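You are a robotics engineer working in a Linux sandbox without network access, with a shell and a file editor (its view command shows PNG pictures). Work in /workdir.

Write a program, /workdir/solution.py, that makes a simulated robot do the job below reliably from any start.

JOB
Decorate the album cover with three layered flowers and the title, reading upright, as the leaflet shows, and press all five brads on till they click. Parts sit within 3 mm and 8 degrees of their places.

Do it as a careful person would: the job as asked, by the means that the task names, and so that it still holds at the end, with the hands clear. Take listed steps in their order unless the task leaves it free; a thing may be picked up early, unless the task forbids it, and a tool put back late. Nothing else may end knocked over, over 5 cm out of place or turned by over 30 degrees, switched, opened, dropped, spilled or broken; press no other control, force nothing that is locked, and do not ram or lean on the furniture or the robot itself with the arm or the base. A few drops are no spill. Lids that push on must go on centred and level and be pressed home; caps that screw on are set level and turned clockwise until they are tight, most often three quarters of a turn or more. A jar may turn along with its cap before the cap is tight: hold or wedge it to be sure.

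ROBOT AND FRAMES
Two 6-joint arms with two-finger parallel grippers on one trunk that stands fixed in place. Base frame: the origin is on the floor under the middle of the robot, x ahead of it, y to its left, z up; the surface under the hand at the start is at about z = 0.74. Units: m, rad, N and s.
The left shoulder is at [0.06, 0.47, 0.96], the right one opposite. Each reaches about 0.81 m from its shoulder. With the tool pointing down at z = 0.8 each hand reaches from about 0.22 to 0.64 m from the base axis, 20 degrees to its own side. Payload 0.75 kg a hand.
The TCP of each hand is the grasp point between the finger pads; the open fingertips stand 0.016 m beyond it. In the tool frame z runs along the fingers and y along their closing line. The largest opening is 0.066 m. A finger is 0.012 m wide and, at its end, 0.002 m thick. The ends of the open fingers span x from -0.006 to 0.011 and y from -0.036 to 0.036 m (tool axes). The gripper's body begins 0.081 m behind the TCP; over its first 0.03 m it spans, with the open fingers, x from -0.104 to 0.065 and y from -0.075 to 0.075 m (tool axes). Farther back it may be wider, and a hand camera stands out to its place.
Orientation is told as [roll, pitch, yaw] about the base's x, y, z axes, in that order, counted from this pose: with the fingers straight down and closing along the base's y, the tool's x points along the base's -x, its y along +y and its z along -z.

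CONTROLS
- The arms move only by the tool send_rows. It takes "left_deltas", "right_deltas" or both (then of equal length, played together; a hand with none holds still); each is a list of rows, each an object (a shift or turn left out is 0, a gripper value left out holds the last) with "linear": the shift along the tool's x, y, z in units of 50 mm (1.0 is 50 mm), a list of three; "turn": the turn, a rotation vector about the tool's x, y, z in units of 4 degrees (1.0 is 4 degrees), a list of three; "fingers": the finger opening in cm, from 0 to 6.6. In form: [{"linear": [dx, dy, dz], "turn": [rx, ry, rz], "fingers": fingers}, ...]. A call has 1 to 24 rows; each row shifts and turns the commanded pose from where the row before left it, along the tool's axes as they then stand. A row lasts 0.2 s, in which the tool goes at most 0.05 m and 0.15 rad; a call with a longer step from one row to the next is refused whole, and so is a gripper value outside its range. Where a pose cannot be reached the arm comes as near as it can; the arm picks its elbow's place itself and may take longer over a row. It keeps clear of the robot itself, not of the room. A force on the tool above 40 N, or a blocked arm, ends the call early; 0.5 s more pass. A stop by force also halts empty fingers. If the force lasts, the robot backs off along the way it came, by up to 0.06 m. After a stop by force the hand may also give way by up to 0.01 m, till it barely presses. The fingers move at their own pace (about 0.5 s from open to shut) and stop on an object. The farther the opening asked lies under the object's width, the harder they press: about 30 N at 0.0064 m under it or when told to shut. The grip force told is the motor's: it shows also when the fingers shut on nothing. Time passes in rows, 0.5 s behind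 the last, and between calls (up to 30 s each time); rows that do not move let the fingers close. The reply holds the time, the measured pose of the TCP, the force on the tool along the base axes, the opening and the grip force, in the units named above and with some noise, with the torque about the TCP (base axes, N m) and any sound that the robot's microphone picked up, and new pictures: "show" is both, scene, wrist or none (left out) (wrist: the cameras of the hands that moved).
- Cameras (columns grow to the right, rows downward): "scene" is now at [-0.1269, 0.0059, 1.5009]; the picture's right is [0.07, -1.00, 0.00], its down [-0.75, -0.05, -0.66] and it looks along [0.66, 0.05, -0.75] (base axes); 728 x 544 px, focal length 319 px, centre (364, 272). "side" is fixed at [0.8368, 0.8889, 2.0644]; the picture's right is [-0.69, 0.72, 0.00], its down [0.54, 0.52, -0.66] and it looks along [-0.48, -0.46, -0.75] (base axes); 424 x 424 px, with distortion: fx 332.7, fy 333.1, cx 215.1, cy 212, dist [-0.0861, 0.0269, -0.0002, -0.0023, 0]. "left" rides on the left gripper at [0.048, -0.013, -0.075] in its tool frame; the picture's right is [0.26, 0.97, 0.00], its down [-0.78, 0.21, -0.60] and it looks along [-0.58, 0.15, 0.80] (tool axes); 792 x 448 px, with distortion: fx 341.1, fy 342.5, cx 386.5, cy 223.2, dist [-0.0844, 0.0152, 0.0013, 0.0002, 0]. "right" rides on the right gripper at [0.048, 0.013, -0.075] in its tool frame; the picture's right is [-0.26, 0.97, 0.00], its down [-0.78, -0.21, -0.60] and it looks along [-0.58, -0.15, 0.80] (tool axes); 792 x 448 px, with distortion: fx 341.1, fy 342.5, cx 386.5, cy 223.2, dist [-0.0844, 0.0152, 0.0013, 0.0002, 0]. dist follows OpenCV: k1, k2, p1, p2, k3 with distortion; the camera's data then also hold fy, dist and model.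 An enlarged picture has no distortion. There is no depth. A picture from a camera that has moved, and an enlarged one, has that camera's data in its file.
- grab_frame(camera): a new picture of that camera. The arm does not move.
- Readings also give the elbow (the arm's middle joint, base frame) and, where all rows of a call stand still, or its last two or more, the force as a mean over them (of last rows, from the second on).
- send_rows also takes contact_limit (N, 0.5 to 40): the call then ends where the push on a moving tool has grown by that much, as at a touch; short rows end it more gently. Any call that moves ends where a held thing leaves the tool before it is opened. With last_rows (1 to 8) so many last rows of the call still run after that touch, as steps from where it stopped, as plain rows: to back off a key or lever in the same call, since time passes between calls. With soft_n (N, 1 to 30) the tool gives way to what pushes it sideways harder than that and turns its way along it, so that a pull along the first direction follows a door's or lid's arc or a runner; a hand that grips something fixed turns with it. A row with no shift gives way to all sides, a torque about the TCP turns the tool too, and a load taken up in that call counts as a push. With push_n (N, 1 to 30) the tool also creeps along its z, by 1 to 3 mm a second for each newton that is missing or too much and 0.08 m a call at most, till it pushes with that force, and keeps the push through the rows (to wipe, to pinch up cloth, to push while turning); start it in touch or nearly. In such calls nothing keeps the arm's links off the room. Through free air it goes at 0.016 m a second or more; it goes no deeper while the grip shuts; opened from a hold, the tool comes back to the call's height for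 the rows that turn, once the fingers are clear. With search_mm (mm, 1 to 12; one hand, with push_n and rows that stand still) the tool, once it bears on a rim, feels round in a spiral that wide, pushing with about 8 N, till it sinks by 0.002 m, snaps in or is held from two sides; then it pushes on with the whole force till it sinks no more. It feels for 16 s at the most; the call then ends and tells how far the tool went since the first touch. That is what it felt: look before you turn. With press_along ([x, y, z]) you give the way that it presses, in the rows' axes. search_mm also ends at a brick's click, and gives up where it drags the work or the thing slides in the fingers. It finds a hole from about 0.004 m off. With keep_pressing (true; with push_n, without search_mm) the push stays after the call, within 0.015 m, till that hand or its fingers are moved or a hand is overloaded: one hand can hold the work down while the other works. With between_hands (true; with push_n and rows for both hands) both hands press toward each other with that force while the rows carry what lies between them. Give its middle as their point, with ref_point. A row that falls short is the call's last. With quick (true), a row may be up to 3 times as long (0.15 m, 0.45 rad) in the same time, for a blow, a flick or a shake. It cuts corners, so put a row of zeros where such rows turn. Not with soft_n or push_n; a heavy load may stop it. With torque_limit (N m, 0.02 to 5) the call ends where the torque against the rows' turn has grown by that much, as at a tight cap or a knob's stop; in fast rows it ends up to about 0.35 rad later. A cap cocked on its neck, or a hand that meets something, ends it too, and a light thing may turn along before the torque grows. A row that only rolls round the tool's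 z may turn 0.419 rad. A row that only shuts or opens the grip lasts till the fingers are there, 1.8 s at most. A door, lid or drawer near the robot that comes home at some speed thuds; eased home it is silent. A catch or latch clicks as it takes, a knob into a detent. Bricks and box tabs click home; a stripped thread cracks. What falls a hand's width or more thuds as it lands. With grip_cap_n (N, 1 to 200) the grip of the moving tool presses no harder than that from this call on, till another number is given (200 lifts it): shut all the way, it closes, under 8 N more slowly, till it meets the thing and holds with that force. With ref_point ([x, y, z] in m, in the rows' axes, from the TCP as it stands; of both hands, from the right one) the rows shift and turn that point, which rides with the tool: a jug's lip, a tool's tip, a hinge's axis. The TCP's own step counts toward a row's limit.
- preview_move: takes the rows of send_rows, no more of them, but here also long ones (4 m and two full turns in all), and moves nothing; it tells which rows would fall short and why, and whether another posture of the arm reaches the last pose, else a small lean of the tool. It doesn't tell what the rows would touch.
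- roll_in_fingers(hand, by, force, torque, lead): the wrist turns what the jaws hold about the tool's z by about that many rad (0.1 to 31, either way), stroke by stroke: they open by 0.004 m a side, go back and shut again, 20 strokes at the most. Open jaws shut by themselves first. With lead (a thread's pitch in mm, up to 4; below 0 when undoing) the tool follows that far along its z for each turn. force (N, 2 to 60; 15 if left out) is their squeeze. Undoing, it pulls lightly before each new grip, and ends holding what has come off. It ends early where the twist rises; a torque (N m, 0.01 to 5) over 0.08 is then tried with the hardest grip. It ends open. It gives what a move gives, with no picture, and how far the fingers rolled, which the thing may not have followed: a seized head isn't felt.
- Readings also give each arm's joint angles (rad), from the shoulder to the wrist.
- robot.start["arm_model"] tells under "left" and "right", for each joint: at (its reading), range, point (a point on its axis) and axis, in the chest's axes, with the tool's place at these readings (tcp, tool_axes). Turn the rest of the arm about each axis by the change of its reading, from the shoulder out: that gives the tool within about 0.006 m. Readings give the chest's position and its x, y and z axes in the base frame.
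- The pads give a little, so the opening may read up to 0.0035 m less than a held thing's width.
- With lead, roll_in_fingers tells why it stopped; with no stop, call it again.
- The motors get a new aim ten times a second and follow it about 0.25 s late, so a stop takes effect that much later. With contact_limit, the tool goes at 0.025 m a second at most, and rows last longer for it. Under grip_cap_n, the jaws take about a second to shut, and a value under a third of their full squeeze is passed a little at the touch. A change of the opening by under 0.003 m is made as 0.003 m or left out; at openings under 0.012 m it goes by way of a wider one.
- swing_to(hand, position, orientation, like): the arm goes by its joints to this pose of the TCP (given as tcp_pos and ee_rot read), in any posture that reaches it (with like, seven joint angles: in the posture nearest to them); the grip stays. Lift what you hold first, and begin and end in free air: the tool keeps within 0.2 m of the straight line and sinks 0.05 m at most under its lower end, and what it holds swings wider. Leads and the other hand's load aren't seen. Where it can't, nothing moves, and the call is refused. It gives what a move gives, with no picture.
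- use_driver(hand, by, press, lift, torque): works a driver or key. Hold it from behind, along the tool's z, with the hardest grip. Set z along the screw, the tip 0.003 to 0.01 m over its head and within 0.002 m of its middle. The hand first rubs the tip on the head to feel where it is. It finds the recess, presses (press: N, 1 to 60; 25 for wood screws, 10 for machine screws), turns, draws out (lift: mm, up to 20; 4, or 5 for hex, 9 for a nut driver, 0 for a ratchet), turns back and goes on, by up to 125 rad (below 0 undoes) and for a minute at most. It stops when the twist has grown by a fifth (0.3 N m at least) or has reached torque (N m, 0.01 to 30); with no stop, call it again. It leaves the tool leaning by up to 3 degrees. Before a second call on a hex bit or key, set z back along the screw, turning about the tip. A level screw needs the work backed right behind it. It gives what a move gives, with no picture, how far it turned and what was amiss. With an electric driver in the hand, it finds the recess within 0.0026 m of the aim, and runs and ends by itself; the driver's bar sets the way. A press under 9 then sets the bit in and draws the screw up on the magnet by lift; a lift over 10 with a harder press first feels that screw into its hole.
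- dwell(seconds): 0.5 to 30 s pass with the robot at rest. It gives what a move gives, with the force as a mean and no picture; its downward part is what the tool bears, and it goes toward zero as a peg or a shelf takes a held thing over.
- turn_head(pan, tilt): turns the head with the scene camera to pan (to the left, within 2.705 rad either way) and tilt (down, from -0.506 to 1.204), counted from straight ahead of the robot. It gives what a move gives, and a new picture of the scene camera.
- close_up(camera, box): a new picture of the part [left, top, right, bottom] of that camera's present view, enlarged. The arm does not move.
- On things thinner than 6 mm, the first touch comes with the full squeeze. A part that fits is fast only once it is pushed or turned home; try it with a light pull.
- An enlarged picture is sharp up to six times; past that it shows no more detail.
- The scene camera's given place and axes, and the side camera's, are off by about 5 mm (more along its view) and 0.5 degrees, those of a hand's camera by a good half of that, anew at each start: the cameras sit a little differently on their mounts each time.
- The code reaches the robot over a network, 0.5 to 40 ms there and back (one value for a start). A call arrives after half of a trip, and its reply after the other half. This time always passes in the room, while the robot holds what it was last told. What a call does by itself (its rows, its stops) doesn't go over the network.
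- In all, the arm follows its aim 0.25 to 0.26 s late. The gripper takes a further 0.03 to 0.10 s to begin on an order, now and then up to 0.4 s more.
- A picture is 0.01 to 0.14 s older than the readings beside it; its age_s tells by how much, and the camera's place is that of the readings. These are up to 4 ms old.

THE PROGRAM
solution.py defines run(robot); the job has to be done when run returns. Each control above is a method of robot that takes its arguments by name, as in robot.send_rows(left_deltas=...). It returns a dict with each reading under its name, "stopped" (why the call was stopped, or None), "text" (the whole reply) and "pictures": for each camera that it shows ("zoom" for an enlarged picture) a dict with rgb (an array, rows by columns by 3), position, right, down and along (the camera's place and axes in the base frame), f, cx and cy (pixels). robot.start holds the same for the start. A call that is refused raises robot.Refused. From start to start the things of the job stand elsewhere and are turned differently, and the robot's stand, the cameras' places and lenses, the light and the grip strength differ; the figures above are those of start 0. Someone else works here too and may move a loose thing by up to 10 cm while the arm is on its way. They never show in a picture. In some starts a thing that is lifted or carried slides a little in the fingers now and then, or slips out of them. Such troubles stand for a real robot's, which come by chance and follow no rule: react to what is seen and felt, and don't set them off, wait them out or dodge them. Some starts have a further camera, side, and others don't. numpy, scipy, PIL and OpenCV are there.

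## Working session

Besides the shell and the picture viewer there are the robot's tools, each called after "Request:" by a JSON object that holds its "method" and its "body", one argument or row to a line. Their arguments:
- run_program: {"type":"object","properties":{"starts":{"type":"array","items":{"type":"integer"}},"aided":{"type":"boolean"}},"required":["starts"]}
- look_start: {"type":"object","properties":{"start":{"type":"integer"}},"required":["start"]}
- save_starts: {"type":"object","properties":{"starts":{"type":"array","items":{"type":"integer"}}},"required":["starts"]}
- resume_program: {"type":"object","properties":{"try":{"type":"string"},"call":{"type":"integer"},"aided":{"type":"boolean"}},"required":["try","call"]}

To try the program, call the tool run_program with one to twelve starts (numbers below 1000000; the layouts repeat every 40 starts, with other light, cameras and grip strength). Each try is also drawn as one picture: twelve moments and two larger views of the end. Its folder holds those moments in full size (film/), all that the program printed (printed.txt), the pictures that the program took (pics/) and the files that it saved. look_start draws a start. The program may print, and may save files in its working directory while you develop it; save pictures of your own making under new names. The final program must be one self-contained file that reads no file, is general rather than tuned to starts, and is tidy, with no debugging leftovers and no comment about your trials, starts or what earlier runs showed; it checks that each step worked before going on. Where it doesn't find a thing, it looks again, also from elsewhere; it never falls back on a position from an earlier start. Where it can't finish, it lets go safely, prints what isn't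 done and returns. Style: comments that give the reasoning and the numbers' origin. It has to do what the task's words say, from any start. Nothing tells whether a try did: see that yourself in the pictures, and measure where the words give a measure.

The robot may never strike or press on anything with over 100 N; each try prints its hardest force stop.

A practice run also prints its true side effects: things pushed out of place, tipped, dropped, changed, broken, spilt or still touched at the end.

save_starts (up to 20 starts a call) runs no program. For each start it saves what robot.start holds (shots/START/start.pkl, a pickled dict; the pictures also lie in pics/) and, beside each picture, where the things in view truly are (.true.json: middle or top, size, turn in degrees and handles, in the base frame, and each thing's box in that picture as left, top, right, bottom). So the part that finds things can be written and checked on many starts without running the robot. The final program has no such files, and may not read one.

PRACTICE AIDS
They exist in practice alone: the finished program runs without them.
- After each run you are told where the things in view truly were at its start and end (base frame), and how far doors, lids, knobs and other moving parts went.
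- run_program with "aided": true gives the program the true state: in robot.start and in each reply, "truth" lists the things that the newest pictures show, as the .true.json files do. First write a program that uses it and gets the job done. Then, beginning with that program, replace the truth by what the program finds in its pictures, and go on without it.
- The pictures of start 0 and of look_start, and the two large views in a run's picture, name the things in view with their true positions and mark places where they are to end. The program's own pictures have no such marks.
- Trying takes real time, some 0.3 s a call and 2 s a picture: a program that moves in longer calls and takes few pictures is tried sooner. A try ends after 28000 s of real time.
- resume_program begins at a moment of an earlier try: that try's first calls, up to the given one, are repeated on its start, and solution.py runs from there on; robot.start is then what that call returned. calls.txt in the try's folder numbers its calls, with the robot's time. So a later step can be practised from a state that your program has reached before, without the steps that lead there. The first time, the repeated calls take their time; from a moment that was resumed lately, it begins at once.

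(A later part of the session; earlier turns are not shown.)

```bash
cd /workdir; cat src/f_job.py | head -420
```

```text
# ---------------------------------------------------------------------------------------------
# The job
# ---------------------------------------------------------------------------------------------

# From the leaflet: about where each flower's post is, and its colours from the bottom up.
FLOWERS = [((90, 45), ("yellow", "orange", "white")),
           ((95, -55), ("red", "pink", "yellow")),
           ((-15, 58), ("white", "brown", "teal"))]
TITLE_POSTS = [(-10, -8), (-10, -82)]
FLOWER_TIP, TITLE_TIP = 22.0, 12.0
# The higher a layer lies on the post, the less room is left for the fingertips under it.
LAYERS = {"large": Rosette(26.0, 8, (25.24, 1.03, 0.25, -0.23), grip_depth=5.5),
          "medium": Rosette(19.7, 7, (19.30, 0.79, 0, -0.14), grip_depth=5.0),
          "small": Rosette(14.1, 6, (13.80, 0.55, -0.13), grip_depth=4.5)}


# The middles of the head camera's enlarged pictures, each 210 by 260.
TILES = list(itertools.product((-70, 110), (230, 0, -230)))
# What the head camera cannot see is most likely right behind the board's far edge.
BLIND_SPOT = shift(BOARD_HALF[X], -200, 0)


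class Job:
    def __init__(self, robot):
        self.robot = robot
        self.arms = [Arm(robot, hand) for hand in ("left", "right")]
        self.board = self.map = self.overview = None
        self.parts, self.posts = [], []

    # ----- Looking -----

    def zoom(self, points):
        """An enlarged picture of the head camera that holds these points."""
        pixels, size = self.overview.project(points), self.overview.size
        half = (np.ptp(pixels, axis=0) / size).max() * size / 2
        middle = np.clip((pixels.min(0) + pixels.max(0)) / 2, half, size - half)
        box = np.r_[middle - half, middle + half].round().astype(int).tolist()
        return View(self.robot.close_up(camera="scene", box=box)["pictures"]["zoom"], self.overview.pose)

    def tiles(self):
        """The whole board and its rim, enlarged, with the arms out of the way."""
        for arm in self.arms:
            arm.park()
        return [self.zoom(np.array(list(itertools.product((x - 105, x + 105), (y - 130, y + 130), [0]))))
                for x, y in TILES]

    def map_board(self):
        for arm in self.arms:
            arm.park()
        for pan, tilt in ((0, 0.9), (0.4, 0.9), (-0.4, 0.9), (0, 0.6)):
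            picture = self.robot.turn_head(pan=pan, tilt=tilt)["pictures"]["scene"]
            rough = find_board(picture)
            if rough is not None:
                break
        else:
            raise Trouble("the album cover is not to be seen")
        self.overview = View(picture, inv(rough) @ told_pose(picture))
        views = self.tiles()
        self.map = BoardMap(views)
        self.overview.pose = views[0].pose
        seen = told_pose(picture) @ inv(self.overview.pose)
        self.board = shift(*seen[:2, 3], TABLE_HEIGHT + BOARD_THICKNESS) @ turn(Z, yaw_of(seen))
        for arm in self.arms:
            arm.board = self.board
        return views

    def find_post(self, views, near, tip):
        foot = Part("post", Disc(5.65), "cream", shift(*near, COVER_TOP), tip)
        view = min(views, key=lambda view: view.off_centre(foot.place[:3, 3]))
        found = foot.sightings(view, near, 15, [COVER_TOP])
        if not found:
            raise Trouble("a post is not where the leaflet shows it")
        self.posts.append(Block(found[0][0], 0, 0, 2.5, tip))
        return found[0][0]

    def list_parts(self, views):
        """The parts in the leaflet's order: layer by layer, then the title, then the brads."""
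        posts = [self.find_post(views, near, FLOWER_TIP) for near, _ in FLOWERS]
        for layer, (size, shape) in enumerate(LAYERS.items()):
            for post, (_, colours) in zip(posts, FLOWERS):
                self.parts.append(Part(f"{size} {colours[layer]} rosette", shape, colours[layer],
                                       post @ shift(0, 0, (layer + 0.5) * shape.height), FLOWER_TIP))
        left, right = (self.find_post(views, near, TITLE_TIP) for near in TITLE_POSTS)
        along = (left - right)[:3, 3]
        place = (left + right) / 2 @ turn(Z, np.arctan2(-along[X], along[Y])) @ shift(0, 0, Title.height / 2)
        self.parts.append(Part("title", Title(), "cream", place, TITLE_TIP))
        seats = ([(post @ shift(0, 0, len(LAYERS) * Rosette.height), FLOWER_TIP) for post in posts]
                 + [(post @ shift(0, 0, Title.height), TITLE_TIP) for post in (left, right)])
        brad = Brad()
        for number, (seat, tip) in enumerate(seats, 1):
            self.parts.append(Part(f"brad {number}", brad, "copper", seat @ shift(0, 0, Brad.height / 2), tip))

    def is_new(self, shape, pose):
        """Whether a find is a loose part, and neither a finished one nor an empty stand."""
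        if isinstance(shape, Brad) and norm(pose[:2, 3] - STANDS, axis=1).min() < 9:
            return False
        return not any(part.done and part.shape is shape and apart(part.place, pose) < 10 for part in self.parts)

    def survey(self, views):
        """Find the parts that are still loose in the head camera's pictures."""
        for shape, kin in itertools.groupby([part for part in self.parts if not part.done], lambda part: part.shape):
            kin = list(kin)
            finds = [find for part in (kin[:1] if isinstance(shape, Brad) else kin)
                     for view, middle in zip(views, TILES)
                     for find in part.sightings(view, middle, 140, [6], 8 if isinstance(shape, Brad) else 2)]
            taken = [part.place for part in self.parts if part.done and part.shape is shape]
            finds = [(pose, quality, view) for pose, quality, view in distinct(finds) if self.is_new(shape, pose)
                     and all(apart(view.slid(pose, place[Z, 3]), place) > 8 for place in taken)]
            # Parts of one shape share out the finds by colour, which keeps orange and brown apart.
            gaps = np.array([[part.off_colour(view, pose) - 0.02 * quality + 1e-4 * rank for pose, quality, view in finds]
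                             for rank, part in enumerate(kin)])
            for part in kin:
                part.known = False
            for row, column in zip(*linear_sum_assignment(np.minimum(gaps, 0.09))):
                if gaps[row, column] < 0.09:
                    pose, _, view = finds[column]
                    kin[row].seen_at(view, pose)
        NOTE('survey', parts=[(p.name, p.pose if p.known else None, p.place) for p in self.parts], pics=[v.index for v in views], pose=views[0].pose, B=self.board)

    def look(self, arm, **options):
        """A picture from the hand at rest, matched to the map; the arm learns from it where it is."""
        arm.send([arm.aim], show="wrist", **options)
        view = View(arm.reply["pictures"][arm.hand], arm.tool @ arm.mount)
        first = not arm.calibration.sightings
        Fingers(arm.width).hide(view, arm.pose)
        try:
            self.map.register([view], 45 if first else 11)
            before = arm.pose  # dev
            arm.sighted(view.pose)
            NOTE('look', hand=arm.hand, index=view.index, jump=(arm.pose - before)[:3, 3], cam=view.pose)
            arm.grey = view.grey
        except Trouble:
            NOTE('blind', hand=arm.hand, index=view.index)
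            if first:
                raise
            view.pose, view.grey = arm.tool @ arm.mount, arm.grey   # off the map the readings must do
        return view

    def clear_way_for(self, arm):
        for other in self.arms:
            if other is not arm:
                other.park()

    def look_from_above(self, arm, spot, height):
        self.clear_way_for(arm)
        outward = spot - apply(inv(self.board), arm.chain.shoulder)[:2]
        toe = spot - outward * max(0, 1 - 660 / norm(outward))          # as far as it gets with ease
        arm.travel(shift(*toe, height) @ attitude(arm.facing(spot), 30), fingers=Arm.WIDEST)
        return self.look(arm)

    def calibrate(self, arm):
        """The first sightings, over the ferns, which unlike the grid don't repeat."""
        views = [self.look_from_above(arm, spot, height)
                 for spot, height in (((-10, -50 * arm.chain.sign), 80), ((70, 0), 55))]
        toe, quality = max((measure_toe(view, arm) for view in views), key=lambda fit: fit[1])
        NOTE('toe', hand=arm.hand, toe=toe, quality=quality)
        if quality < 0.5:
            raise Trouble(f"the {arm.hand} hand's fingertips are not seen")
        arm.toe = toe

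    def locate(self, part, view, around, reach):
        """Look for the part near a pose, in a hand's picture. Tells whether it is there."""
        others = [other.pose for other in self.parts
                  if other is not part and other.shape is part.shape and other.known]
        levels = {around[Z, 3] - half_height(part.shape, around), ground(around), ground(shift(20, 0, 0) @ around)}
        finds = [find for find in part.sightings(view, around[:2, 3], reach, levels, 4)
                 if self.is_new(part.shape, find[0]) and all(apart(find[0], other) > 8 for other in others)]
        if not finds and around is part.pose:       # glare, or a ground of like colour, may hide its own
            pose, quality = part.examine(view, around, expected=True)
            finds = [(pose, quality, view)] * int(quality > 0.55)
        part.known = False
        if finds:
            pose, quality = part.fit(view, finds[0][0])
            sized, better = part.fit(view, pose, rise=3)
            hangs = part.shape.period and better > quality and sized[Z, 3] > pose[Z, 3] + 2.5
            part.seen_at(view, sized if hangs else pose)
            NOTE('found', name=part.name, pic=view.index, cam=view.pose, pose=part.pose, quality=quality, lean=float(np.degrees(np.arccos(min(1, pose[Z, Z])))), free=(sized, better))
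        else:  # dev
            NOTE('missing', name=part.name, pic=view.index, cam=view.pose, pose=around)
        return part.known

    def find(self, part):
        """Look for a lost part: with the head, then with the hands, from where it was last seen."""
        views = self.tiles()
        self.map.register(views, 5)
        self.survey(views)
        last = BLIND_SPOT if part.pose is None else part.pose
        spots = np.array(list(itertools.product((150, 10, -130), (-330, -200, -70, 70, 200, 330))))
        for spot in sorted(spots, key=lambda spot: norm(spot - last[:2, 3])):
            if not part.known:
                view = self.look_from_above(self.arms[int(apply(self.board, (*spot, 0))[Y] < 0)], spot, 80)
                any(self.locate(part, view, shift(x, y, part.shape.height / 2), 38)
                    for x, y, _ in lattice(view.pose[:3, 3], 70, 70).reshape(-1, 3))
        return part.known

    # ----- Handling -----

    def blocks(self, moved):
        return fixtures(self.board) + self.posts + [
            Block(shift(*part.pose[:3, 3]) @ turn(Z, yaw_of(part.pose)), *part.shape.footprint,
                  part.pose[Z, 3] + half_height(part.shape, part.pose))
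            for part in self.parts if part is not moved and part.known]

    def choose_brad(self, part):
        """The brads are all alike: give this post the one that is easiest to bring there."""
        def cost(brad):
            start = Station(brad.shape, brad.pose, self.arms, self.blocks(brad))
            return best_move(start, end, self.arms).cost, min(costs.min() for costs in start.costs.values())

        end = Station(part.shape, part.place, self.arms, self.blocks(None), final=True)
        loose = [brad for brad in self.parts if brad.shape is part.shape and brad.known and not brad.done]
        best = min(loose, key=cost, default=part)
        part.pose, part.known, best.pose, best.known = best.pose, best.known, part.pose, part.known

    def approach(self, part):
        """Plan the part's next move and bring the hand over it. Gives that move, and the grip as
        the toe's pose in the part's frame."""
        for _ in range(4):
            planned = part.pose
            move = next_move(part, self.arms, self.blocks(part))
            NOTE('move', name=part.name, cost=move.cost, hand=move.arm.hand, take=move.take, put=move.put)
            self.clear_way_for(move.arm)
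            move.arm.travel(at_height(move.take, HOVER), fingers=part.shape.width + 16)
            if not self.locate(part, self.look(move.arm), planned, 35):
                break
            change = twist(inv(planned) @ part.pose)
            if norm(change[:3]) < 3 and norm(change[3:]) < 0.15:
                return move, inv(planned) @ move.take
        raise Trouble(f"the {part.name} is no longer where it was seen")

    def pick(self, arm, part, grip):
        """Take hold of the part under the hand."""
        take = part.pose @ grip
        up = part.pose[:3, Z] if part.shape.period else np.eye(3)[Z]
        clear = part.pose[Z, 3] + half_height(part.shape, part.pose) + 10 - take[Z, 3]
        arm.line(shift(*clear * up) @ take, fingers=part.shape.width + 8)
        arm.settle(shift(*(clear - 3) * up) @ take, across=2, height=5)
        arm.line(shift(*2 * up) @ take, step=3)
        arm.settle(take, across=0.9, height=0.9)
        before = arm.pose
        view = self.look(arm, fingers=0, grip_cap_n=part.shape.squeeze)
        pose, quality = part.fit(view, shift(0, 0, max(0, arm.pose[Z, 3] - before[Z, 3])) @ part.pose)
        NOTE('gripped', name=part.name, pic=view.index, cam=view.pose, pose=pose, quality=quality, free=part.fit(view, pose, rise=3), before=before, toe=arm.pose, take=take, width=arm.width)
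        if not part.held_at(arm.width):
            raise Trouble(f"the fingers have missed the {part.name}")
        arm.load = inv(arm.pose) @ pose

    def lift(self, arm):
        if arm.pose[Z, 3] < HOVER - 10:
            arm.sink(-6)
            arm.line(at_height(arm.pose, HOVER))

    def measure_load(self, arm, part):
        """Find the part in the fingers anew: it may have slid."""
        view = self.look(arm)
        expected = arm.carried
        rise = 0 if isinstance(part.shape, Brad) else 3
        pose, quality = part.fit(view, expected, rise=rise)
        if quality < 0.6:
            fits = [part.fit(view, rough @ turn(Z, angle), rise=rise) for angle in (0, -0.2, 0.2)
                    for rough in search(view, part.shape, part.colour, [expected, shift(0, 0, -rise) @ expected], 12, 1)]
            pose, quality = max([(pose, quality)] + fits, key=lambda fit: fit[1])
        NOTE('held', name=part.name, pic=view.index, cam=view.pose, pose=pose, quality=quality, free=part.fit(view, pose, rise=3), change=twist(inv(expected) @ pose)[[0, 1, 2, 5]] * (1, 1, 1, 57.3), width=arm.width, place=part.place)
        if quality < 0.4 or not part.held_at(arm.width):
            raise Trouble(f"the {part.name} does not sit in the fingers as it should")
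        arm.load = inv(arm.pose) @ pose

    def thread(self, arm, part):
        """Lower the held part's hole over the post's tip."""
        half = part.shape.height / 2
        on_tip = part.tip + half
        self.measure_load(arm, part)
        arm.line(at_height(part.goal(arm.carried), on_tip + 8) @ inv(arm.load), step=6)
        for _ in range(5):
            self.measure_load(arm, part)
            entry = at_height(part.goal(arm.carried), on_tip - 0.3) @ inv(arm.load)
            if not arm.reaches(entry):
                break
            # The title has to meet two posts at once, so it may hardly be turned.
            arm.settle(entry, across=0.55, height=2.2, angle=0.012 if isinstance(part.shape, Title) else 0.03,
                       point=apply(arm.load, (0, 0, -half)), above=4)
            above = arm.carried  # dev
            arm.sink(arm.carried[Z, 3] - on_tip + 5)
            if arm.carried[Z, 3] > on_tip - 2:
                arm.sink(6)
            NOTE('sunk', name=part.name, above=above, pose=arm.carried, place=part.place, tip=on_tip)
            self.measure_load(arm, part)
            if arm.carried[Z, 3] < on_tip - 1.5 and apart(arm.carried, part.place) < 1.8:
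                return
            arm.sink(-6)
        raise Trouble(f"the {part.name} does not go onto its post")

    def lay_down(self, arm, part):
        """Lead a threaded part down until the fingertips, which reach lower, near the layer below."""
        goal = at_height(part.goal(arm.carried) @ inv(arm.load), part.place[Z, 3] - part.shape.height / 2 + 2.5)
        if goal[Z, 3] < arm.pose[Z, 3] - 1.5:
            arm.line(goal, step=2)
        elif isinstance(part.shape, Brad):
            arm.follow([arm.q])         # ease off, or the opening fingers would drop onto the flower

    def set_down(self, arm, target):
        """Lower the load until it, or a fingertip, rests lightly on the board."""
        goal = target @ inv(arm.load)
        arm.line(shift(0, 0, 8) @ goal, step=8)
        for _ in range(6):
            height = arm.pose[Z, 3]
            arm.sink(6)
            if height - arm.pose[Z, 3] < 1.5 and arm.pose[Z, 3] < goal[Z, 3] + 8:
                return

    def let_go(self, arm):
        arm.load = None
        arm.send([arm.aim], fingers=arm.width + 10)
        self.lift(arm)

    def carry(self, part):
        """One move of a part, to its place or to a spot on the way there, and a look at the result."""
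        move, grip = self.approach(part)
        arm = move.arm
        target = frame((move.put @ inv(grip))[:3, :3], move.station.pose[:3, 3])
        self.pick(arm, part, grip)
        if part.on_post():              # it only has to be turned
            goal = at_height(part.place, arm.carried[Z, 3]) @ inv(arm.load)
            arm.settle(goal, across=1.5, height=2, angle=0.03, point=arm.load[:3, 3])
        else:
            self.lift(arm)
            arm.travel(at_height(target @ inv(arm.load), HOVER))
            if move.station.final:
                self.thread(arm, part)
                self.lay_down(arm, part)
            else:
                self.set_down(arm, target)
        self.let_go(arm)
        part.pose = move.station.pose
        if move.put[Z, X] < 0:          # with the camera below, the hand sees too little
            view = self.look_from_above(arm, target[:2, 3], HOVER)
        else:
            view = self.look(arm)
        self.locate(part, view, part.pose, 25)

    def press_home(self, part):
        """Push on the head of a brad with the shut fingertips, harder and harder, till it clicks.

        In a grip it would slide between the fingers first. Push fits take 6 to 24 N.
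        """
        move, _ = self.approach(part)
        if not part.on_post():
            return
        arm = move.arm
        head = frame(move.take[:3, :3], apply(part.pose, (0, 0, Brad.height / 2)))
        arm.line(shift(0, 0, 9) @ head, step=6, fingers=0)
        arm.settle(head, across=0.9, height=2.2, angle=0.05, above=5)
        arm.sink(arm.pose[Z, 3] - head[Z, 3] + 2)
        for force in (10, 14, 18, 22, 26):
            if not self.clicked():
                arm.press(force)
                NOTE('press', force=force, clicks=arm.clicks, read=arm.reply[arm.hand + '_force'], pose=arm.pose, place=part.place)
            if apart(arm.pose, head) > 4.5:
                break                   # about to slip off
        self.lift(arm)
        if not self.clicked():
            raise Trouble(f"the {part.name} does not click")

    def clicked(self):
        """Whether a brad has clicked since the last one that was finished."""
        return any(arm.clicks for arm in self.arms)

    def free_hands(self, part):
        """After a mishap: put what is still in the fingers on a free spot, and get clear."""
        for arm in self.arms:
            if arm.load is not None:
                part.pose = arm.carried
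                if arm.width > 2:
                    self.lift(arm)
                    spot = free_spots(part.shape, [arm], self.blocks(part))[0]
                    toe = shift(*spot) @ attitude(arm.facing(spot[:2]), np.degrees(np.arcsin(arm.pose[Z, X])))
                    arm.travel(at_height(toe, HOVER))
                    part.pose = at_height(toe @ arm.load, spot[Z] + half_height(part.shape, part.pose))
                    self.set_down(arm, part.pose)
                self.let_go(arm)
            elif arm.pose[Z, 3] < HOVER - 10:
                self.let_go(arm)

    def install(self, part):
        """Bring a part to its place; after each mishap it is looked for afresh."""
        fastens = isinstance(part.shape, Brad)
        if fastens:
            self.choose_brad(part)
        for arm in self.arms:
            arm.clicks = 0
        for _ in range(14):
            try:
                self.free_hands(part)
                if not part.known and not self.find(part):
                    break
                if fastens and part.on_post():
                    self.press_home(part)
                elif not part.in_place():
                    self.carry(part)
            except Trouble as trouble:
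                print(f"Looking again: {trouble}.")
                NOTE('trouble', text=str(trouble))
                part.known = False
            part.done = self.clicked() if fastens else part.in_place()
            if part.done:
                break
        self.free_hands(part)
        if not part.done:
            raise Trouble(f"the {part.name} could not be put in its place")
        part.pose, part.known = part.place, True

    def inspect(self):
        """A jolt of the cover can turn a rosette, even under its brad. Gives those that are askew."""
        for post in self.posts[:len(FLOWERS)]:
            spot = post.pose[:2, 3]
            arm = min(self.arms, key=lambda arm: apart(arm.pose, post.pose))
            view = self.look_from_above(arm, spot, HOVER)
            for part in self.parts:
```

```bash
cd /workdir; sed -n 420,460p src/f_job.py; cat src/d_parts.py
```

```text
            for part in self.parts:
                if isinstance(part.shape, Rosette) and apart(part.place, post.pose) < 1:
                    pose, quality = part.examine(view, part.place, expected=True)
                    NOTE('inspected', name=part.name, pic=view.index, cam=view.pose, pose=pose, quality=quality)
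                    if quality > 0.4:
                        part.seen_at(view, part.place @ turn(Z, yaw_of(pose)))
                        part.done = part.in_place()
        return [part for part in self.parts if not part.done]

    def work(self):
        views = self.map_board()
        self.list_parts(views)
        self.survey(views)
        for arm in reversed(self.arms):
            self.calibrate(arm)
        unfinished = self.parts
        for _ in range(4):
            for part in unfinished:
                self.install(part)
            unfinished = self.inspect()
            if not unfinished:
                return
        raise Trouble("a rosette does not stay straight")


def run(robot):
    job = Job(robot)
    try:
        job.work()
    except Trouble as trouble:
        print(f"Stopped: {trouble}.")
        print("Not done:", ", ".join(part.name for part in job.parts if not part.done) or "everything")
    for arm in job.arms:
        arm.park()
    job.tiles()  # dev


# ---------------------------------------------------------------------------------------------
# Finding things by their outlines
# ---------------------------------------------------------------------------------------------

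# Red, green and blue as multiples of the board's grey, which takes out light and colour cast.
COLOURS = {"white": (1.73, 1.68, 1.69), "yellow": (1.74, 1.40, 0.15), "red": (1.31, 0.37, 0.34),
           "pink": (1.73, 1.18, 1.37), "orange": (1.71, 0.87, 0.26), "brown": (1.21, 0.80, 0.49),
           "teal": (0.37, 0.83, 0.86), "cream": (1.76, 1.64, 1.46), "copper": (0.56, 0.31, 0.13),
           "black": (0.25, 0.25, 0.25)}


def colour_gap(view, colours, name, darkest=0.3):
    """How far these colours are from the named one, in the shade or light that suits best."""
    shades = np.geomspace(0.15, 3.2, 30) if name == "copper" else np.geomspace(darkest, 1.25, 20)
    light = (shades[:, None] * view.grey * COLOURS[name]) ** 2
    # What one channel has too much of spills into the others.
    light += 0.15 * np.maximum(light.max(1, keepdims=True) - view.ceiling ** 2, 0)
    tones = np.sqrt(np.minimum(np.sqrt(light), view.ceiling) + 20, dtype=np.float32)
    seen = np.sqrt(colours + 20)
    squares = ((seen ** 2).sum(-1, keepdims=True) - 2 * seen @ tones.T) / (tones ** 2).sum(1) + 1
    return np.sqrt(np.maximum(squares.min(-1), 0))


def loop(points, slack=1.0):
    """A closed curve as rows of point, direction and slack (how inexact the edge is, 1 at best)."""
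    return np.c_[points, np.roll(points, -1, 0) - np.roll(points, 1, 0), np.full(len(points), slack)]


def strokes(ends, spacing):
    """Straight edges, in the same form."""
    rows = []
    for start, end in ends:
        count = 1 + int(norm(end - start) / spacing)
        rows += [np.r_[start + (end - start) * (k + 0.5) / count, end - start, 1] for k in range(count)]
    return np.array(rows)


def silhouette(view, pose, corners, spacing):
    """The outline of a convex body as this camera sees it."""
    hull = corners[cv2.convexHull(np.float32(view.project(apply(pose, corners))), returnPoints=False)[:, 0]]
    return strokes(zip(hull, np.roll(hull, -1, 0)), spacing)


class Shape:
    """What the pictures and the hand need to know about a thing.

    For the pictures: its `outline`, its `inner` edges, where its colour shows (`skin`), the
    `attitudes` to search for and the `period` of the yaw at which it looks the same (0: round).
    For the hand: its `width` between the fingers, the headings at which they bear squarely
    (`grips`), how far under its middle they may reach (`grip_depth`) and how hard they `squeeze`.
    """

    height, period, inner, attitudes = 0.0, 0, np.zeros((0, 7)), [np.eye(4)]

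    def forms(self):
        return [self]


class Rosette(Shape):
    """A paper flower with a hub; at yaw 0 a petal points to the right, as in the leaflet."""

    height, squeeze = 5.0, 10           # paper: a light grip
    grips = np.arange(18, 360, 36)
    inner = np.r_[loop(ring(6.18, 2.5, 20)), loop(ring(2.53, 2.5, 20))]     # hub and hole

    def __init__(self, radius, petals, waves, grip_depth):
        """`waves` is the rim's distance from the middle, as a cosine series over one petal."""
        self.radius, self.period, self.grip_depth = radius, 2 * np.pi / petals, grip_depth
        self.width = 1.9 * radius
        self.footprint = (0, 0, radius)
        self.skin = np.r_[ring(0.6 * radius, 1, 12), ring(0.8 * radius, 1, 12)]
        rim = ring(1, 0, 12 * petals)
        phase = petals * np.arctan2(rim[:, X], -rim[:, Y])
        rim *= sum(wave * np.cos(k * phase) for k, wave in enumerate(waves))[:, None]
        self.petals = loop(rim, 2.0)    # no two petals are quite alike

    def outline(self, view, pose):
        return self.petals


class Title(Shape):
    """The title plate; at yaw 0 it reads upright."""

    height, width, radius, period = 4.0, 32.0, 50.0, np.pi
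    grip_depth, squeeze = 2.5, 6        # it is soft
    grips = np.array([90, 270])
    attitudes = turn(Z, np.radians(np.arange(-90, 90, 5)))
    footprint = (16, 47, 0)
    skin = np.array(list(itertools.product((-12, 12), range(-42, 43, 12), [2])))

    def __init__(self, squash=1.0):
        self.corners = np.array(list(itertools.product((-15.9, 15.9), (-46.9, 46.9), (-2, 2)))) * (squash, 1, 1)
        self.inner = np.vstack([loop(ring(2.75, 2, 20) * (squash, 1, 1) + (0, y, 0)) for y in (-37, 37)])

    def forms(self):
        """A grip makes it narrower, and it takes a while to spring back."""
        return [Title(squash) for squash in (1, 0.975, 0.95, 0.925)]

    def outline(self, view, pose):
        return silhouette(view, pose, self.corners, 3)

    @staticmethod
    def uprightness(view, pose):
        """Above 0 if the word reads upright in this pose: only tall letters stand out of its line."""
        points = lattice((0, 0, 2), (11, 24), 0.3)
        light = view.colours(apply(pose, points))[..., 1]
        ink = light < 0.75 * cv2.dilate(light, np.ones((9, 9), np.uint8))
        heights = points[ink & view.shows(apply(pose, points))][:, X]
        if len(heights) < 300:
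            return 0.0
        return (((heights - heights.mean()) / heights.std()) ** 3).mean()


class Brad(Shape):
    """A copper cap, chamfered on top, with the hole for the post in its flat underside."""

    height, width, radius, period = 10.0, 14.0, 7.0, 0
    grip_depth, squeeze = 2.8, 25
    grips = np.arange(0, 360, 10)
    attitudes = [np.eye(4), turn(Y, np.pi), *turn(Z, np.arange(12) * np.pi / 6) @ turn(Y, -np.pi / 2)]
    footprint = (0, 0, 7)
    skin = np.r_[ring(4, 4, 8), ring(5.5, 1, 12)]

    def __init__(self, radius=6.9):
        self.corners = np.r_[ring(radius, -4.8), ring(radius, 1.5), ring(radius - 1.5, 4.8)]

    def forms(self):
        """Its blurred edge makes it look smaller on a light ground and larger on a dark one."""
        return [Brad(6.75), Brad(7.05)]

    def outline(self, view, pose):
        return silhouette(view, pose, self.corners, 1)

    @staticmethod
    def shows_head(view, pose):
        """Whether its upper end is the head, which gleams in the middle; the underside is even."""
        middle, rim = (np.median(view.colours(pose[:3, 3] + ring(radius, 5))[:, 1]) for radius in (1, 5.6))
        return middle > 1.3 * rim


class Disc(Shape):
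    """A flat circle: the foot of a post."""

    def __init__(self, radius):
        self.radius = radius
        self.skin = ring(0.75 * radius, 0, 12)

    def outline(self, view, pose):
        return loop(ring(self.radius, 0, 40))


class Fingers(Shape):
    """The two fingers at an opening, in the toe's frame, as measured in hand pictures."""

    def __init__(self, opening):
        self.opening = opening
        self.radius = opening / 2 + 20
        self.skin = np.array([self.section(side, back).mean(0) for side in (-1, 1) for back in (6, 12, 18)])

    def section(self, side, back):
        """A finger's corners so far behind its end: inner lower, inner upper, outer upper, outer lower."""
        inner, outer = self.opening / 2 - 0.15 + 0.104 * back, self.opening / 2 + 1.4 + 0.45 * back
        lower, upper = -0.375 * back, 10 + 0.2 * back
        return np.array([(lower, inner, back), (upper, inner, back),
                         (upper, outer, back), (lower, outer, back)]) * (1, side, -1)

    def outline(self, view, pose):
        ends = []
        for side in (-1, 1):
            end, behind = self.section(side, 0), self.section(side, 16)
            ends += [(end[0], end[1]), (end[0], behind[0]), (end[2], behind[2])]
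        return strokes(ends, 0.7)

    def hide(self, view, toe):
        """Mark the pixels that the fingers cover, and a little more for their blurred edges."""
        for side in (-1, 1):
            corners = apply(toe, np.r_[self.section(side, 0), self.section(side, 70)])
            hull = cv2.convexHull(np.int32(view.project(corners).round()))
            cv2.fillConvexPoly(view.free, hull, 0)
            cv2.polylines(view.free, [hull], True, 0, 5)


def distinct(finds):
    """Of finds (pose, merit, ...) that lie together only the best, and the best of all first."""
    kept = []
    for find in sorted(finds, key=lambda find: -find[1])[:300]:
        if all(apart(find[0], other[0]) > 8 for other in kept):
            kept.append(find)
    return kept


def search(view, shape, colour, trials, reach, count=3):
    """Likely poses: each trial pose is slid level, up to `reach`, over edges and colour that suit."""
    spacing = 0.6 if shape.radius < 10 or reach < 20 else 1.0
    border = int(shape.radius / spacing) + 12
    camera, found, layers = view.pose[:3, 3], [], {}
    for trial in trials:
        middle = trial[:3, 3]
        if tuple(middle) not in layers:
            points = lattice(middle, reach + border * spacing, spacing)
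            colours, shown = cv2.GaussianBlur(view.colours(points), (0, 0), 0.6), view.shows(points)
            dx, dy = np.gradient(np.log(colours + 15), axis=(0, 1))
            # An edge's direction as a doubled angle, so that light-dark and dark-light count
            # alike; its strength levels off, so that no single hard edge decides.
            gain = shown / ((dx * dx + dy * dy).sum(-1) + 0.005)
            edges = [cv2.GaussianBlur(np.float32(layer.sum(-1) * gain), (0, 0), 1)
                     for layer in (dx * dx - dy * dy, 2 * dx * dy)]
            # White is told from the grey board by its brightness, except in the hand's shadow.
            darkest = 0.72 if colour in ("white", "cream") and not view.near else 0.3
            likeness = np.exp(-(colour_gap(view, colours, colour, darkest) / 0.08) ** 2)
            layers[tuple(middle)] = points, *edges, np.float32(np.where(shown, likeness, 0.5))
        points, straight, slanted, likeness = layers[tuple(middle)]

        def on_plane(local):
            rays = apply(trial, local) - camera
            return (camera + rays * (middle - camera)[Z] / rays[:, Z:] - middle)[:, :2] / spacing

        def mean_over(layer, local, weights):
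            kernel = np.zeros((2 * border + 1,) * 2, np.float32)
            cells = np.clip(on_plane(local).round().astype(int) + border, 0, 2 * border)
            np.add.at(kernel, tuple(cells.T), weights / len(local))
            return cv2.matchTemplate(layer, kernel, cv2.TM_CCORR)

        outline, along, _ = np.hsplit(shape.outline(view, trial), [3, 6])
        direction = on_plane(outline + 0.01 * along) - on_plane(outline)
        doubled = 2 * np.arctan2(direction[:, X], -direction[:, Y])
        score = ((mean_over(straight, outline, np.cos(doubled)) + mean_over(slanted, outline, np.sin(doubled)))
                 * mean_over(likeness, shape.skin, 1))
        peaks = (score == cv2.dilate(score, np.ones((11, 11), np.uint8))) & (score > max(0.03, score.max() / 4))
        found += [(frame(trial[:3, :3], points[i + border, j + border]), score[i, j])
                  for i, j in np.argwhere(peaks)]
    return [pose for pose, _ in distinct(found)[:count]]


def nearest_edges(view, pose, edges, reach):
    """For each point of an outline: the sharpest edge within `reach` mm across it.

    Gives that edge's pixel, the outline's normal in pixels per mm, and whether there is an edge.
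    """
    points = apply(pose, edges[:, :3])
    pixels = view.project(points)
    normals = (view.project(apply(pose, edges[:, :3] + 0.01 * edges[:, 3:6])) - pixels)[:, ::-1] * (1, -1)
    normals /= norm(normals, axis=1, keepdims=True) + 1e-12
    scale = view.focal[0] / apply(inv(view.pose), pose[:3, 3])[Z]
    within = np.maximum(reach * scale * edges[:, 6:], 1.5)
    half = np.ceil(2 * within.max()) + 5
    steps = np.arange(-half, half + 1) / 2
    profile = view.at(pixels[:, None] + steps[:, None] * normals[:, None])
    slope = gaussian_filter1d(profile, 1.4, axis=1, order=1) / (profile.mean(1, keepdims=True) + 15)
    # A change of hue counts for more than one of brightness, which a shadow makes too.
    strength = norm(slope - 0.6 * slope.mean(-1, keepdims=True), axis=-1)
    best = (strength * (abs(steps) <= within)).argmax(1)
    before, peak, after = (strength[np.arange(len(best)), best + k] for k in (-1, 0, 1))
    sharp = (peak > np.maximum(before, after)) & (peak > 0.009)
    offset = steps[best] + sharp * (before - after) / (4 * (before - 2 * peak + after) - 1e-12)
    return pixels + offset[:, None] * normals, normals / scale, sharp & view.shows(points)


def refine(view, shape, pose, spread, reaches=(1.5, 0.9, 0.6)):
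    """Fit the shape's outline to the picture. Gives the pose and the share of it that is met."""
    def misses(trial):
        gaps = (view.project(apply(trial, edges[:, :3])) - pixels) * normals / edges[:, 6:]
        return gaps.sum(1, keepdims=True)[sharp]

    for reach in reaches:
        edges = np.r_[shape.outline(view, pose), shape.inner]
        pixels, normals, sharp = nearest_edges(view, pose, edges, reach)
        if sharp.sum() < 10:
            return pose, 0.0
        for scale in (reach / 2, reach / 3, reach / 4):
            pose = fit_pose(pose, misses, scale, spread)
    shown = view.shows(apply(pose, edges[:, :3])).sum()
    return pose, np.exp(-(misses(pose) / 0.4) ** 2).sum() / max(shown, 0.55 * len(edges))


def coloured_share(view, shape, colour, pose):
    """The share of the outline that has this colour on its inside and another on its outside."""
    rim = view.project(apply(pose, shape.outline(view, pose)[:, :3]))
    outward = rim - view.project(pose[:3, 3])
    outward *= 3 / norm(outward, axis=1, keepdims=True)
    shown = view.at(rim - outward, view.free) * view.at(rim + outward, view.free) > 0
    inside, outside = view.at(rim - 1.5 * outward), view.at(rim + outward)
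    gap_in, gap_out = colour_gap(view, np.array([inside, outside]), colour)
    differs = (gap_out > gap_in + 0.04) | (inside.sum(1) > 1.06 * outside.sum(1))
    return (shown & differs & (gap_in < 0.12)).sum() / max(shown.sum(), 0.5 * len(rim))


def measure_toe(view, arm):
    """Where the fingertips are relative to the TCP, as seen from the camera's nominal mount."""
    view.pose = arm.mount
    view.free[:] = 1
    fingers = Fingers(arm.width)
    trials = [shift(-0.55 * depth, 0, 16 + depth) for depth in range(-9, 10, 3)]   # along the view
    fits = [refine(view, fingers, pose, [2, 2, 2, 0, 0, 0])
            for trial in trials for pose in search(view, fingers, "black", [trial], 12, 1)]
    return max(fits, key=lambda fit: fit[1], default=(None, 0.0))


def ground(pose):
    """Height of the cover, the board or the table, whichever is uppermost there."""
    if abs(pose[:2, 3] - COVER_MIDDLE).max() < COVER_HALF:
        return COVER_TOP
    return 0.0 if (abs(pose[:2, 3]) < BOARD_HALF + 1).all() else -BOARD_THICKNESS


def overturned(pose):
    """0 for a part that is upright, 1 on its side and 2 on its head."""
    return int(round(1 - pose[Z, Z]))


def half_height(shape, pose):
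    return shape.radius if overturned(pose) == 1 else shape.height / 2


class Part:
    """One thing to put on the cover: what it looks like, where it is and where it belongs."""

    def __init__(self, name, shape, colour, place, tip):
        self.name, self.shape, self.colour = name, shape, colour
        self.place = place              # poses are those of a part's middle
        self.tip = tip                  # the height of its post
        self.pose = None                # where it was last seen
        self.known = False              # whether it should still be there
        self.done = False

    def fit(self, view, pose, expected=True, rise=0, lean=0):
        """The part's exact pose near this one, and how well it is met.

        Where it is `expected` the outline tells; elsewhere the colour has to suit as well. With
        `rise` its height is fitted too, by its size, and with `lean` its slope.
        """
        spread = [2, 2, rise, lean, lean, 0.1 if self.shape.period or overturned(pose) == 1 else 0]
        pose, quality, form = max(((*refine(view, form, pose, spread), form) for form in self.shape.forms()),
                                  key=lambda fit: fit[1])
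        if not expected:
            quality *= (self.off_colour(view, pose) < 0.1) * coloured_share(view, form, self.colour, pose)
        return pose, quality

    def off_colour(self, view, pose):
        skin = apply(pose, self.shape.skin)
        colours = view.colours(skin)[view.shows(skin)]
        return np.median(colour_gap(view, colours, self.colour)) if len(colours) > 4 else 1.0

    def resting(self, view, pose):
        """The pose moved along the line of sight until the part rests on what is there."""
        half = half_height(self.shape, pose)
        supports = [(self.place[Z, 3] - half, [self.place[:2, 3]], 3.5)]
        if isinstance(self.shape, Rosette):
            supports.append((STAND_TOP, STANDS, 3))
        if isinstance(self.shape, Title):
            supports.append((TITLE_REST_TOP, [TITLE_REST], 15))
        for level, spots, within in supports:
            there = view.slid(pose, level + half)
            if norm(there[:2, 3] - spots, axis=1).min() < within:
                return there
        return next(view.slid(pose, level + half) for level in (COVER_TOP, 0, -BOARD_THICKNESS)
                    if ground(view.slid(pose, level + half)) >= level)

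    def examine(self, view, rough, expected=False):
        """The best fit at a rough find, among the ways in which such a part can lie."""
        if isinstance(self.shape, Rosette):
            trials = [rough @ turn(Z, share * self.shape.period) for share in (0, 1 / 3, -1 / 3)]
        elif isinstance(self.shape, Brad):
            trials = [shift(*rough[:3, 3]) @ attitude for attitude in self.shape.attitudes]
        else:
            trials = [rough]
        fits = [self.fit(view, self.resting(view, trial), expected) for trial in trials]
        if isinstance(self.shape, Brad):
            if not view.near:           # from afar it is a few pixels: the hand will see how it lies
                return fits[0][0], max(quality for _, quality in fits)
            NOTE('brad', q=np.round([fits[0][1], fits[1][1], max(f[1] for f in fits[2:]), Brad.shows_head(view, fits[1][0])], 2), at=fits[0][0][:3, 3].round(), index=view.index)
            del fits[1 if Brad.shows_head(view, fits[1][0]) else 0]     # from above, both are round
        pose, quality = max(fits, key=lambda fit: fit[1] - 0.05 * (overturned(fit[0]) == 1))
        if self.shape.period and 0.1 < quality < 0.65:
            # A flat part that fits so badly may have fallen, and lean on something.
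            trials = [nudged(view.slid(pose, ground(pose) + 2 + 20 * slope), np.r_[0, 0, 0, slope * axis])
                      for slope in (0.25, 0.5) for axis in ring(1, 0, 8)]
            leaning = max((self.fit(view, trial, False, 3, 0.1) for trial in trials), key=lambda fit: fit[1])
            if leaning[1] > quality + 0.15:
                return leaning
        return pose, quality

    def seen_at(self, view, pose):
        """Keep a find. Of the poses with the same outline, take the one nearest to the last known
        yaw, unless the title's word says otherwise."""
        if self.shape.period:
            away = yaw_of(pose) - (0 if self.pose is None else yaw_of(self.pose))
            pose = pose @ turn(Z, wrapped(away, self.shape.period) - away)
        if isinstance(self.shape, Title) and Title.uprightness(view, pose) < -0.25:
            pose = pose @ turn(Z, np.pi)
        self.pose, self.known = pose, True

    def goal(self, pose):
        """Where to bring it from this pose: a brad may stay turned as it is."""
        return self.place if self.shape.period else self.place @ turn(Z, yaw_of(pose))

    def sightings(self, view, around, reach, levels, count=2):
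        """Such parts within `reach` of a spot, lying at about one of these levels; the best first."""
        trials = [shift(*around[:2], level + self.shape.height / 2) @ attitude
                  for level in levels for attitude in self.shape.attitudes]
        finds = [self.examine(view, rough) for rough in search(view, self.shape, self.colour, trials, reach, count)]
        return distinct([(pose, quality, view) for pose, quality in finds if quality > 0.5])

    def on_post(self):
        return (self.known and self.pose[Z, Z] > np.cos(np.radians(6))
                and apart(self.pose, self.place) < 2.2 and abs(self.pose[Z, 3] - self.place[Z, 3]) < 2)

    def in_place(self):
        """Well within the 3 mm and 8 degrees that are asked for."""
        return self.on_post() and abs(wrapped(yaw_of(self.pose) - yaw_of(self.goal(self.pose)))) < np.radians(5)

    def held_at(self, opening):
        """Whether fingers that have shut this far are on the part; the pads give by up to 3.5 mm."""
        least = Brad.height if isinstance(self.shape, Brad) else self.shape.width
        return least - 3.5 < opening < 1.06 * self.shape.width + 1
```

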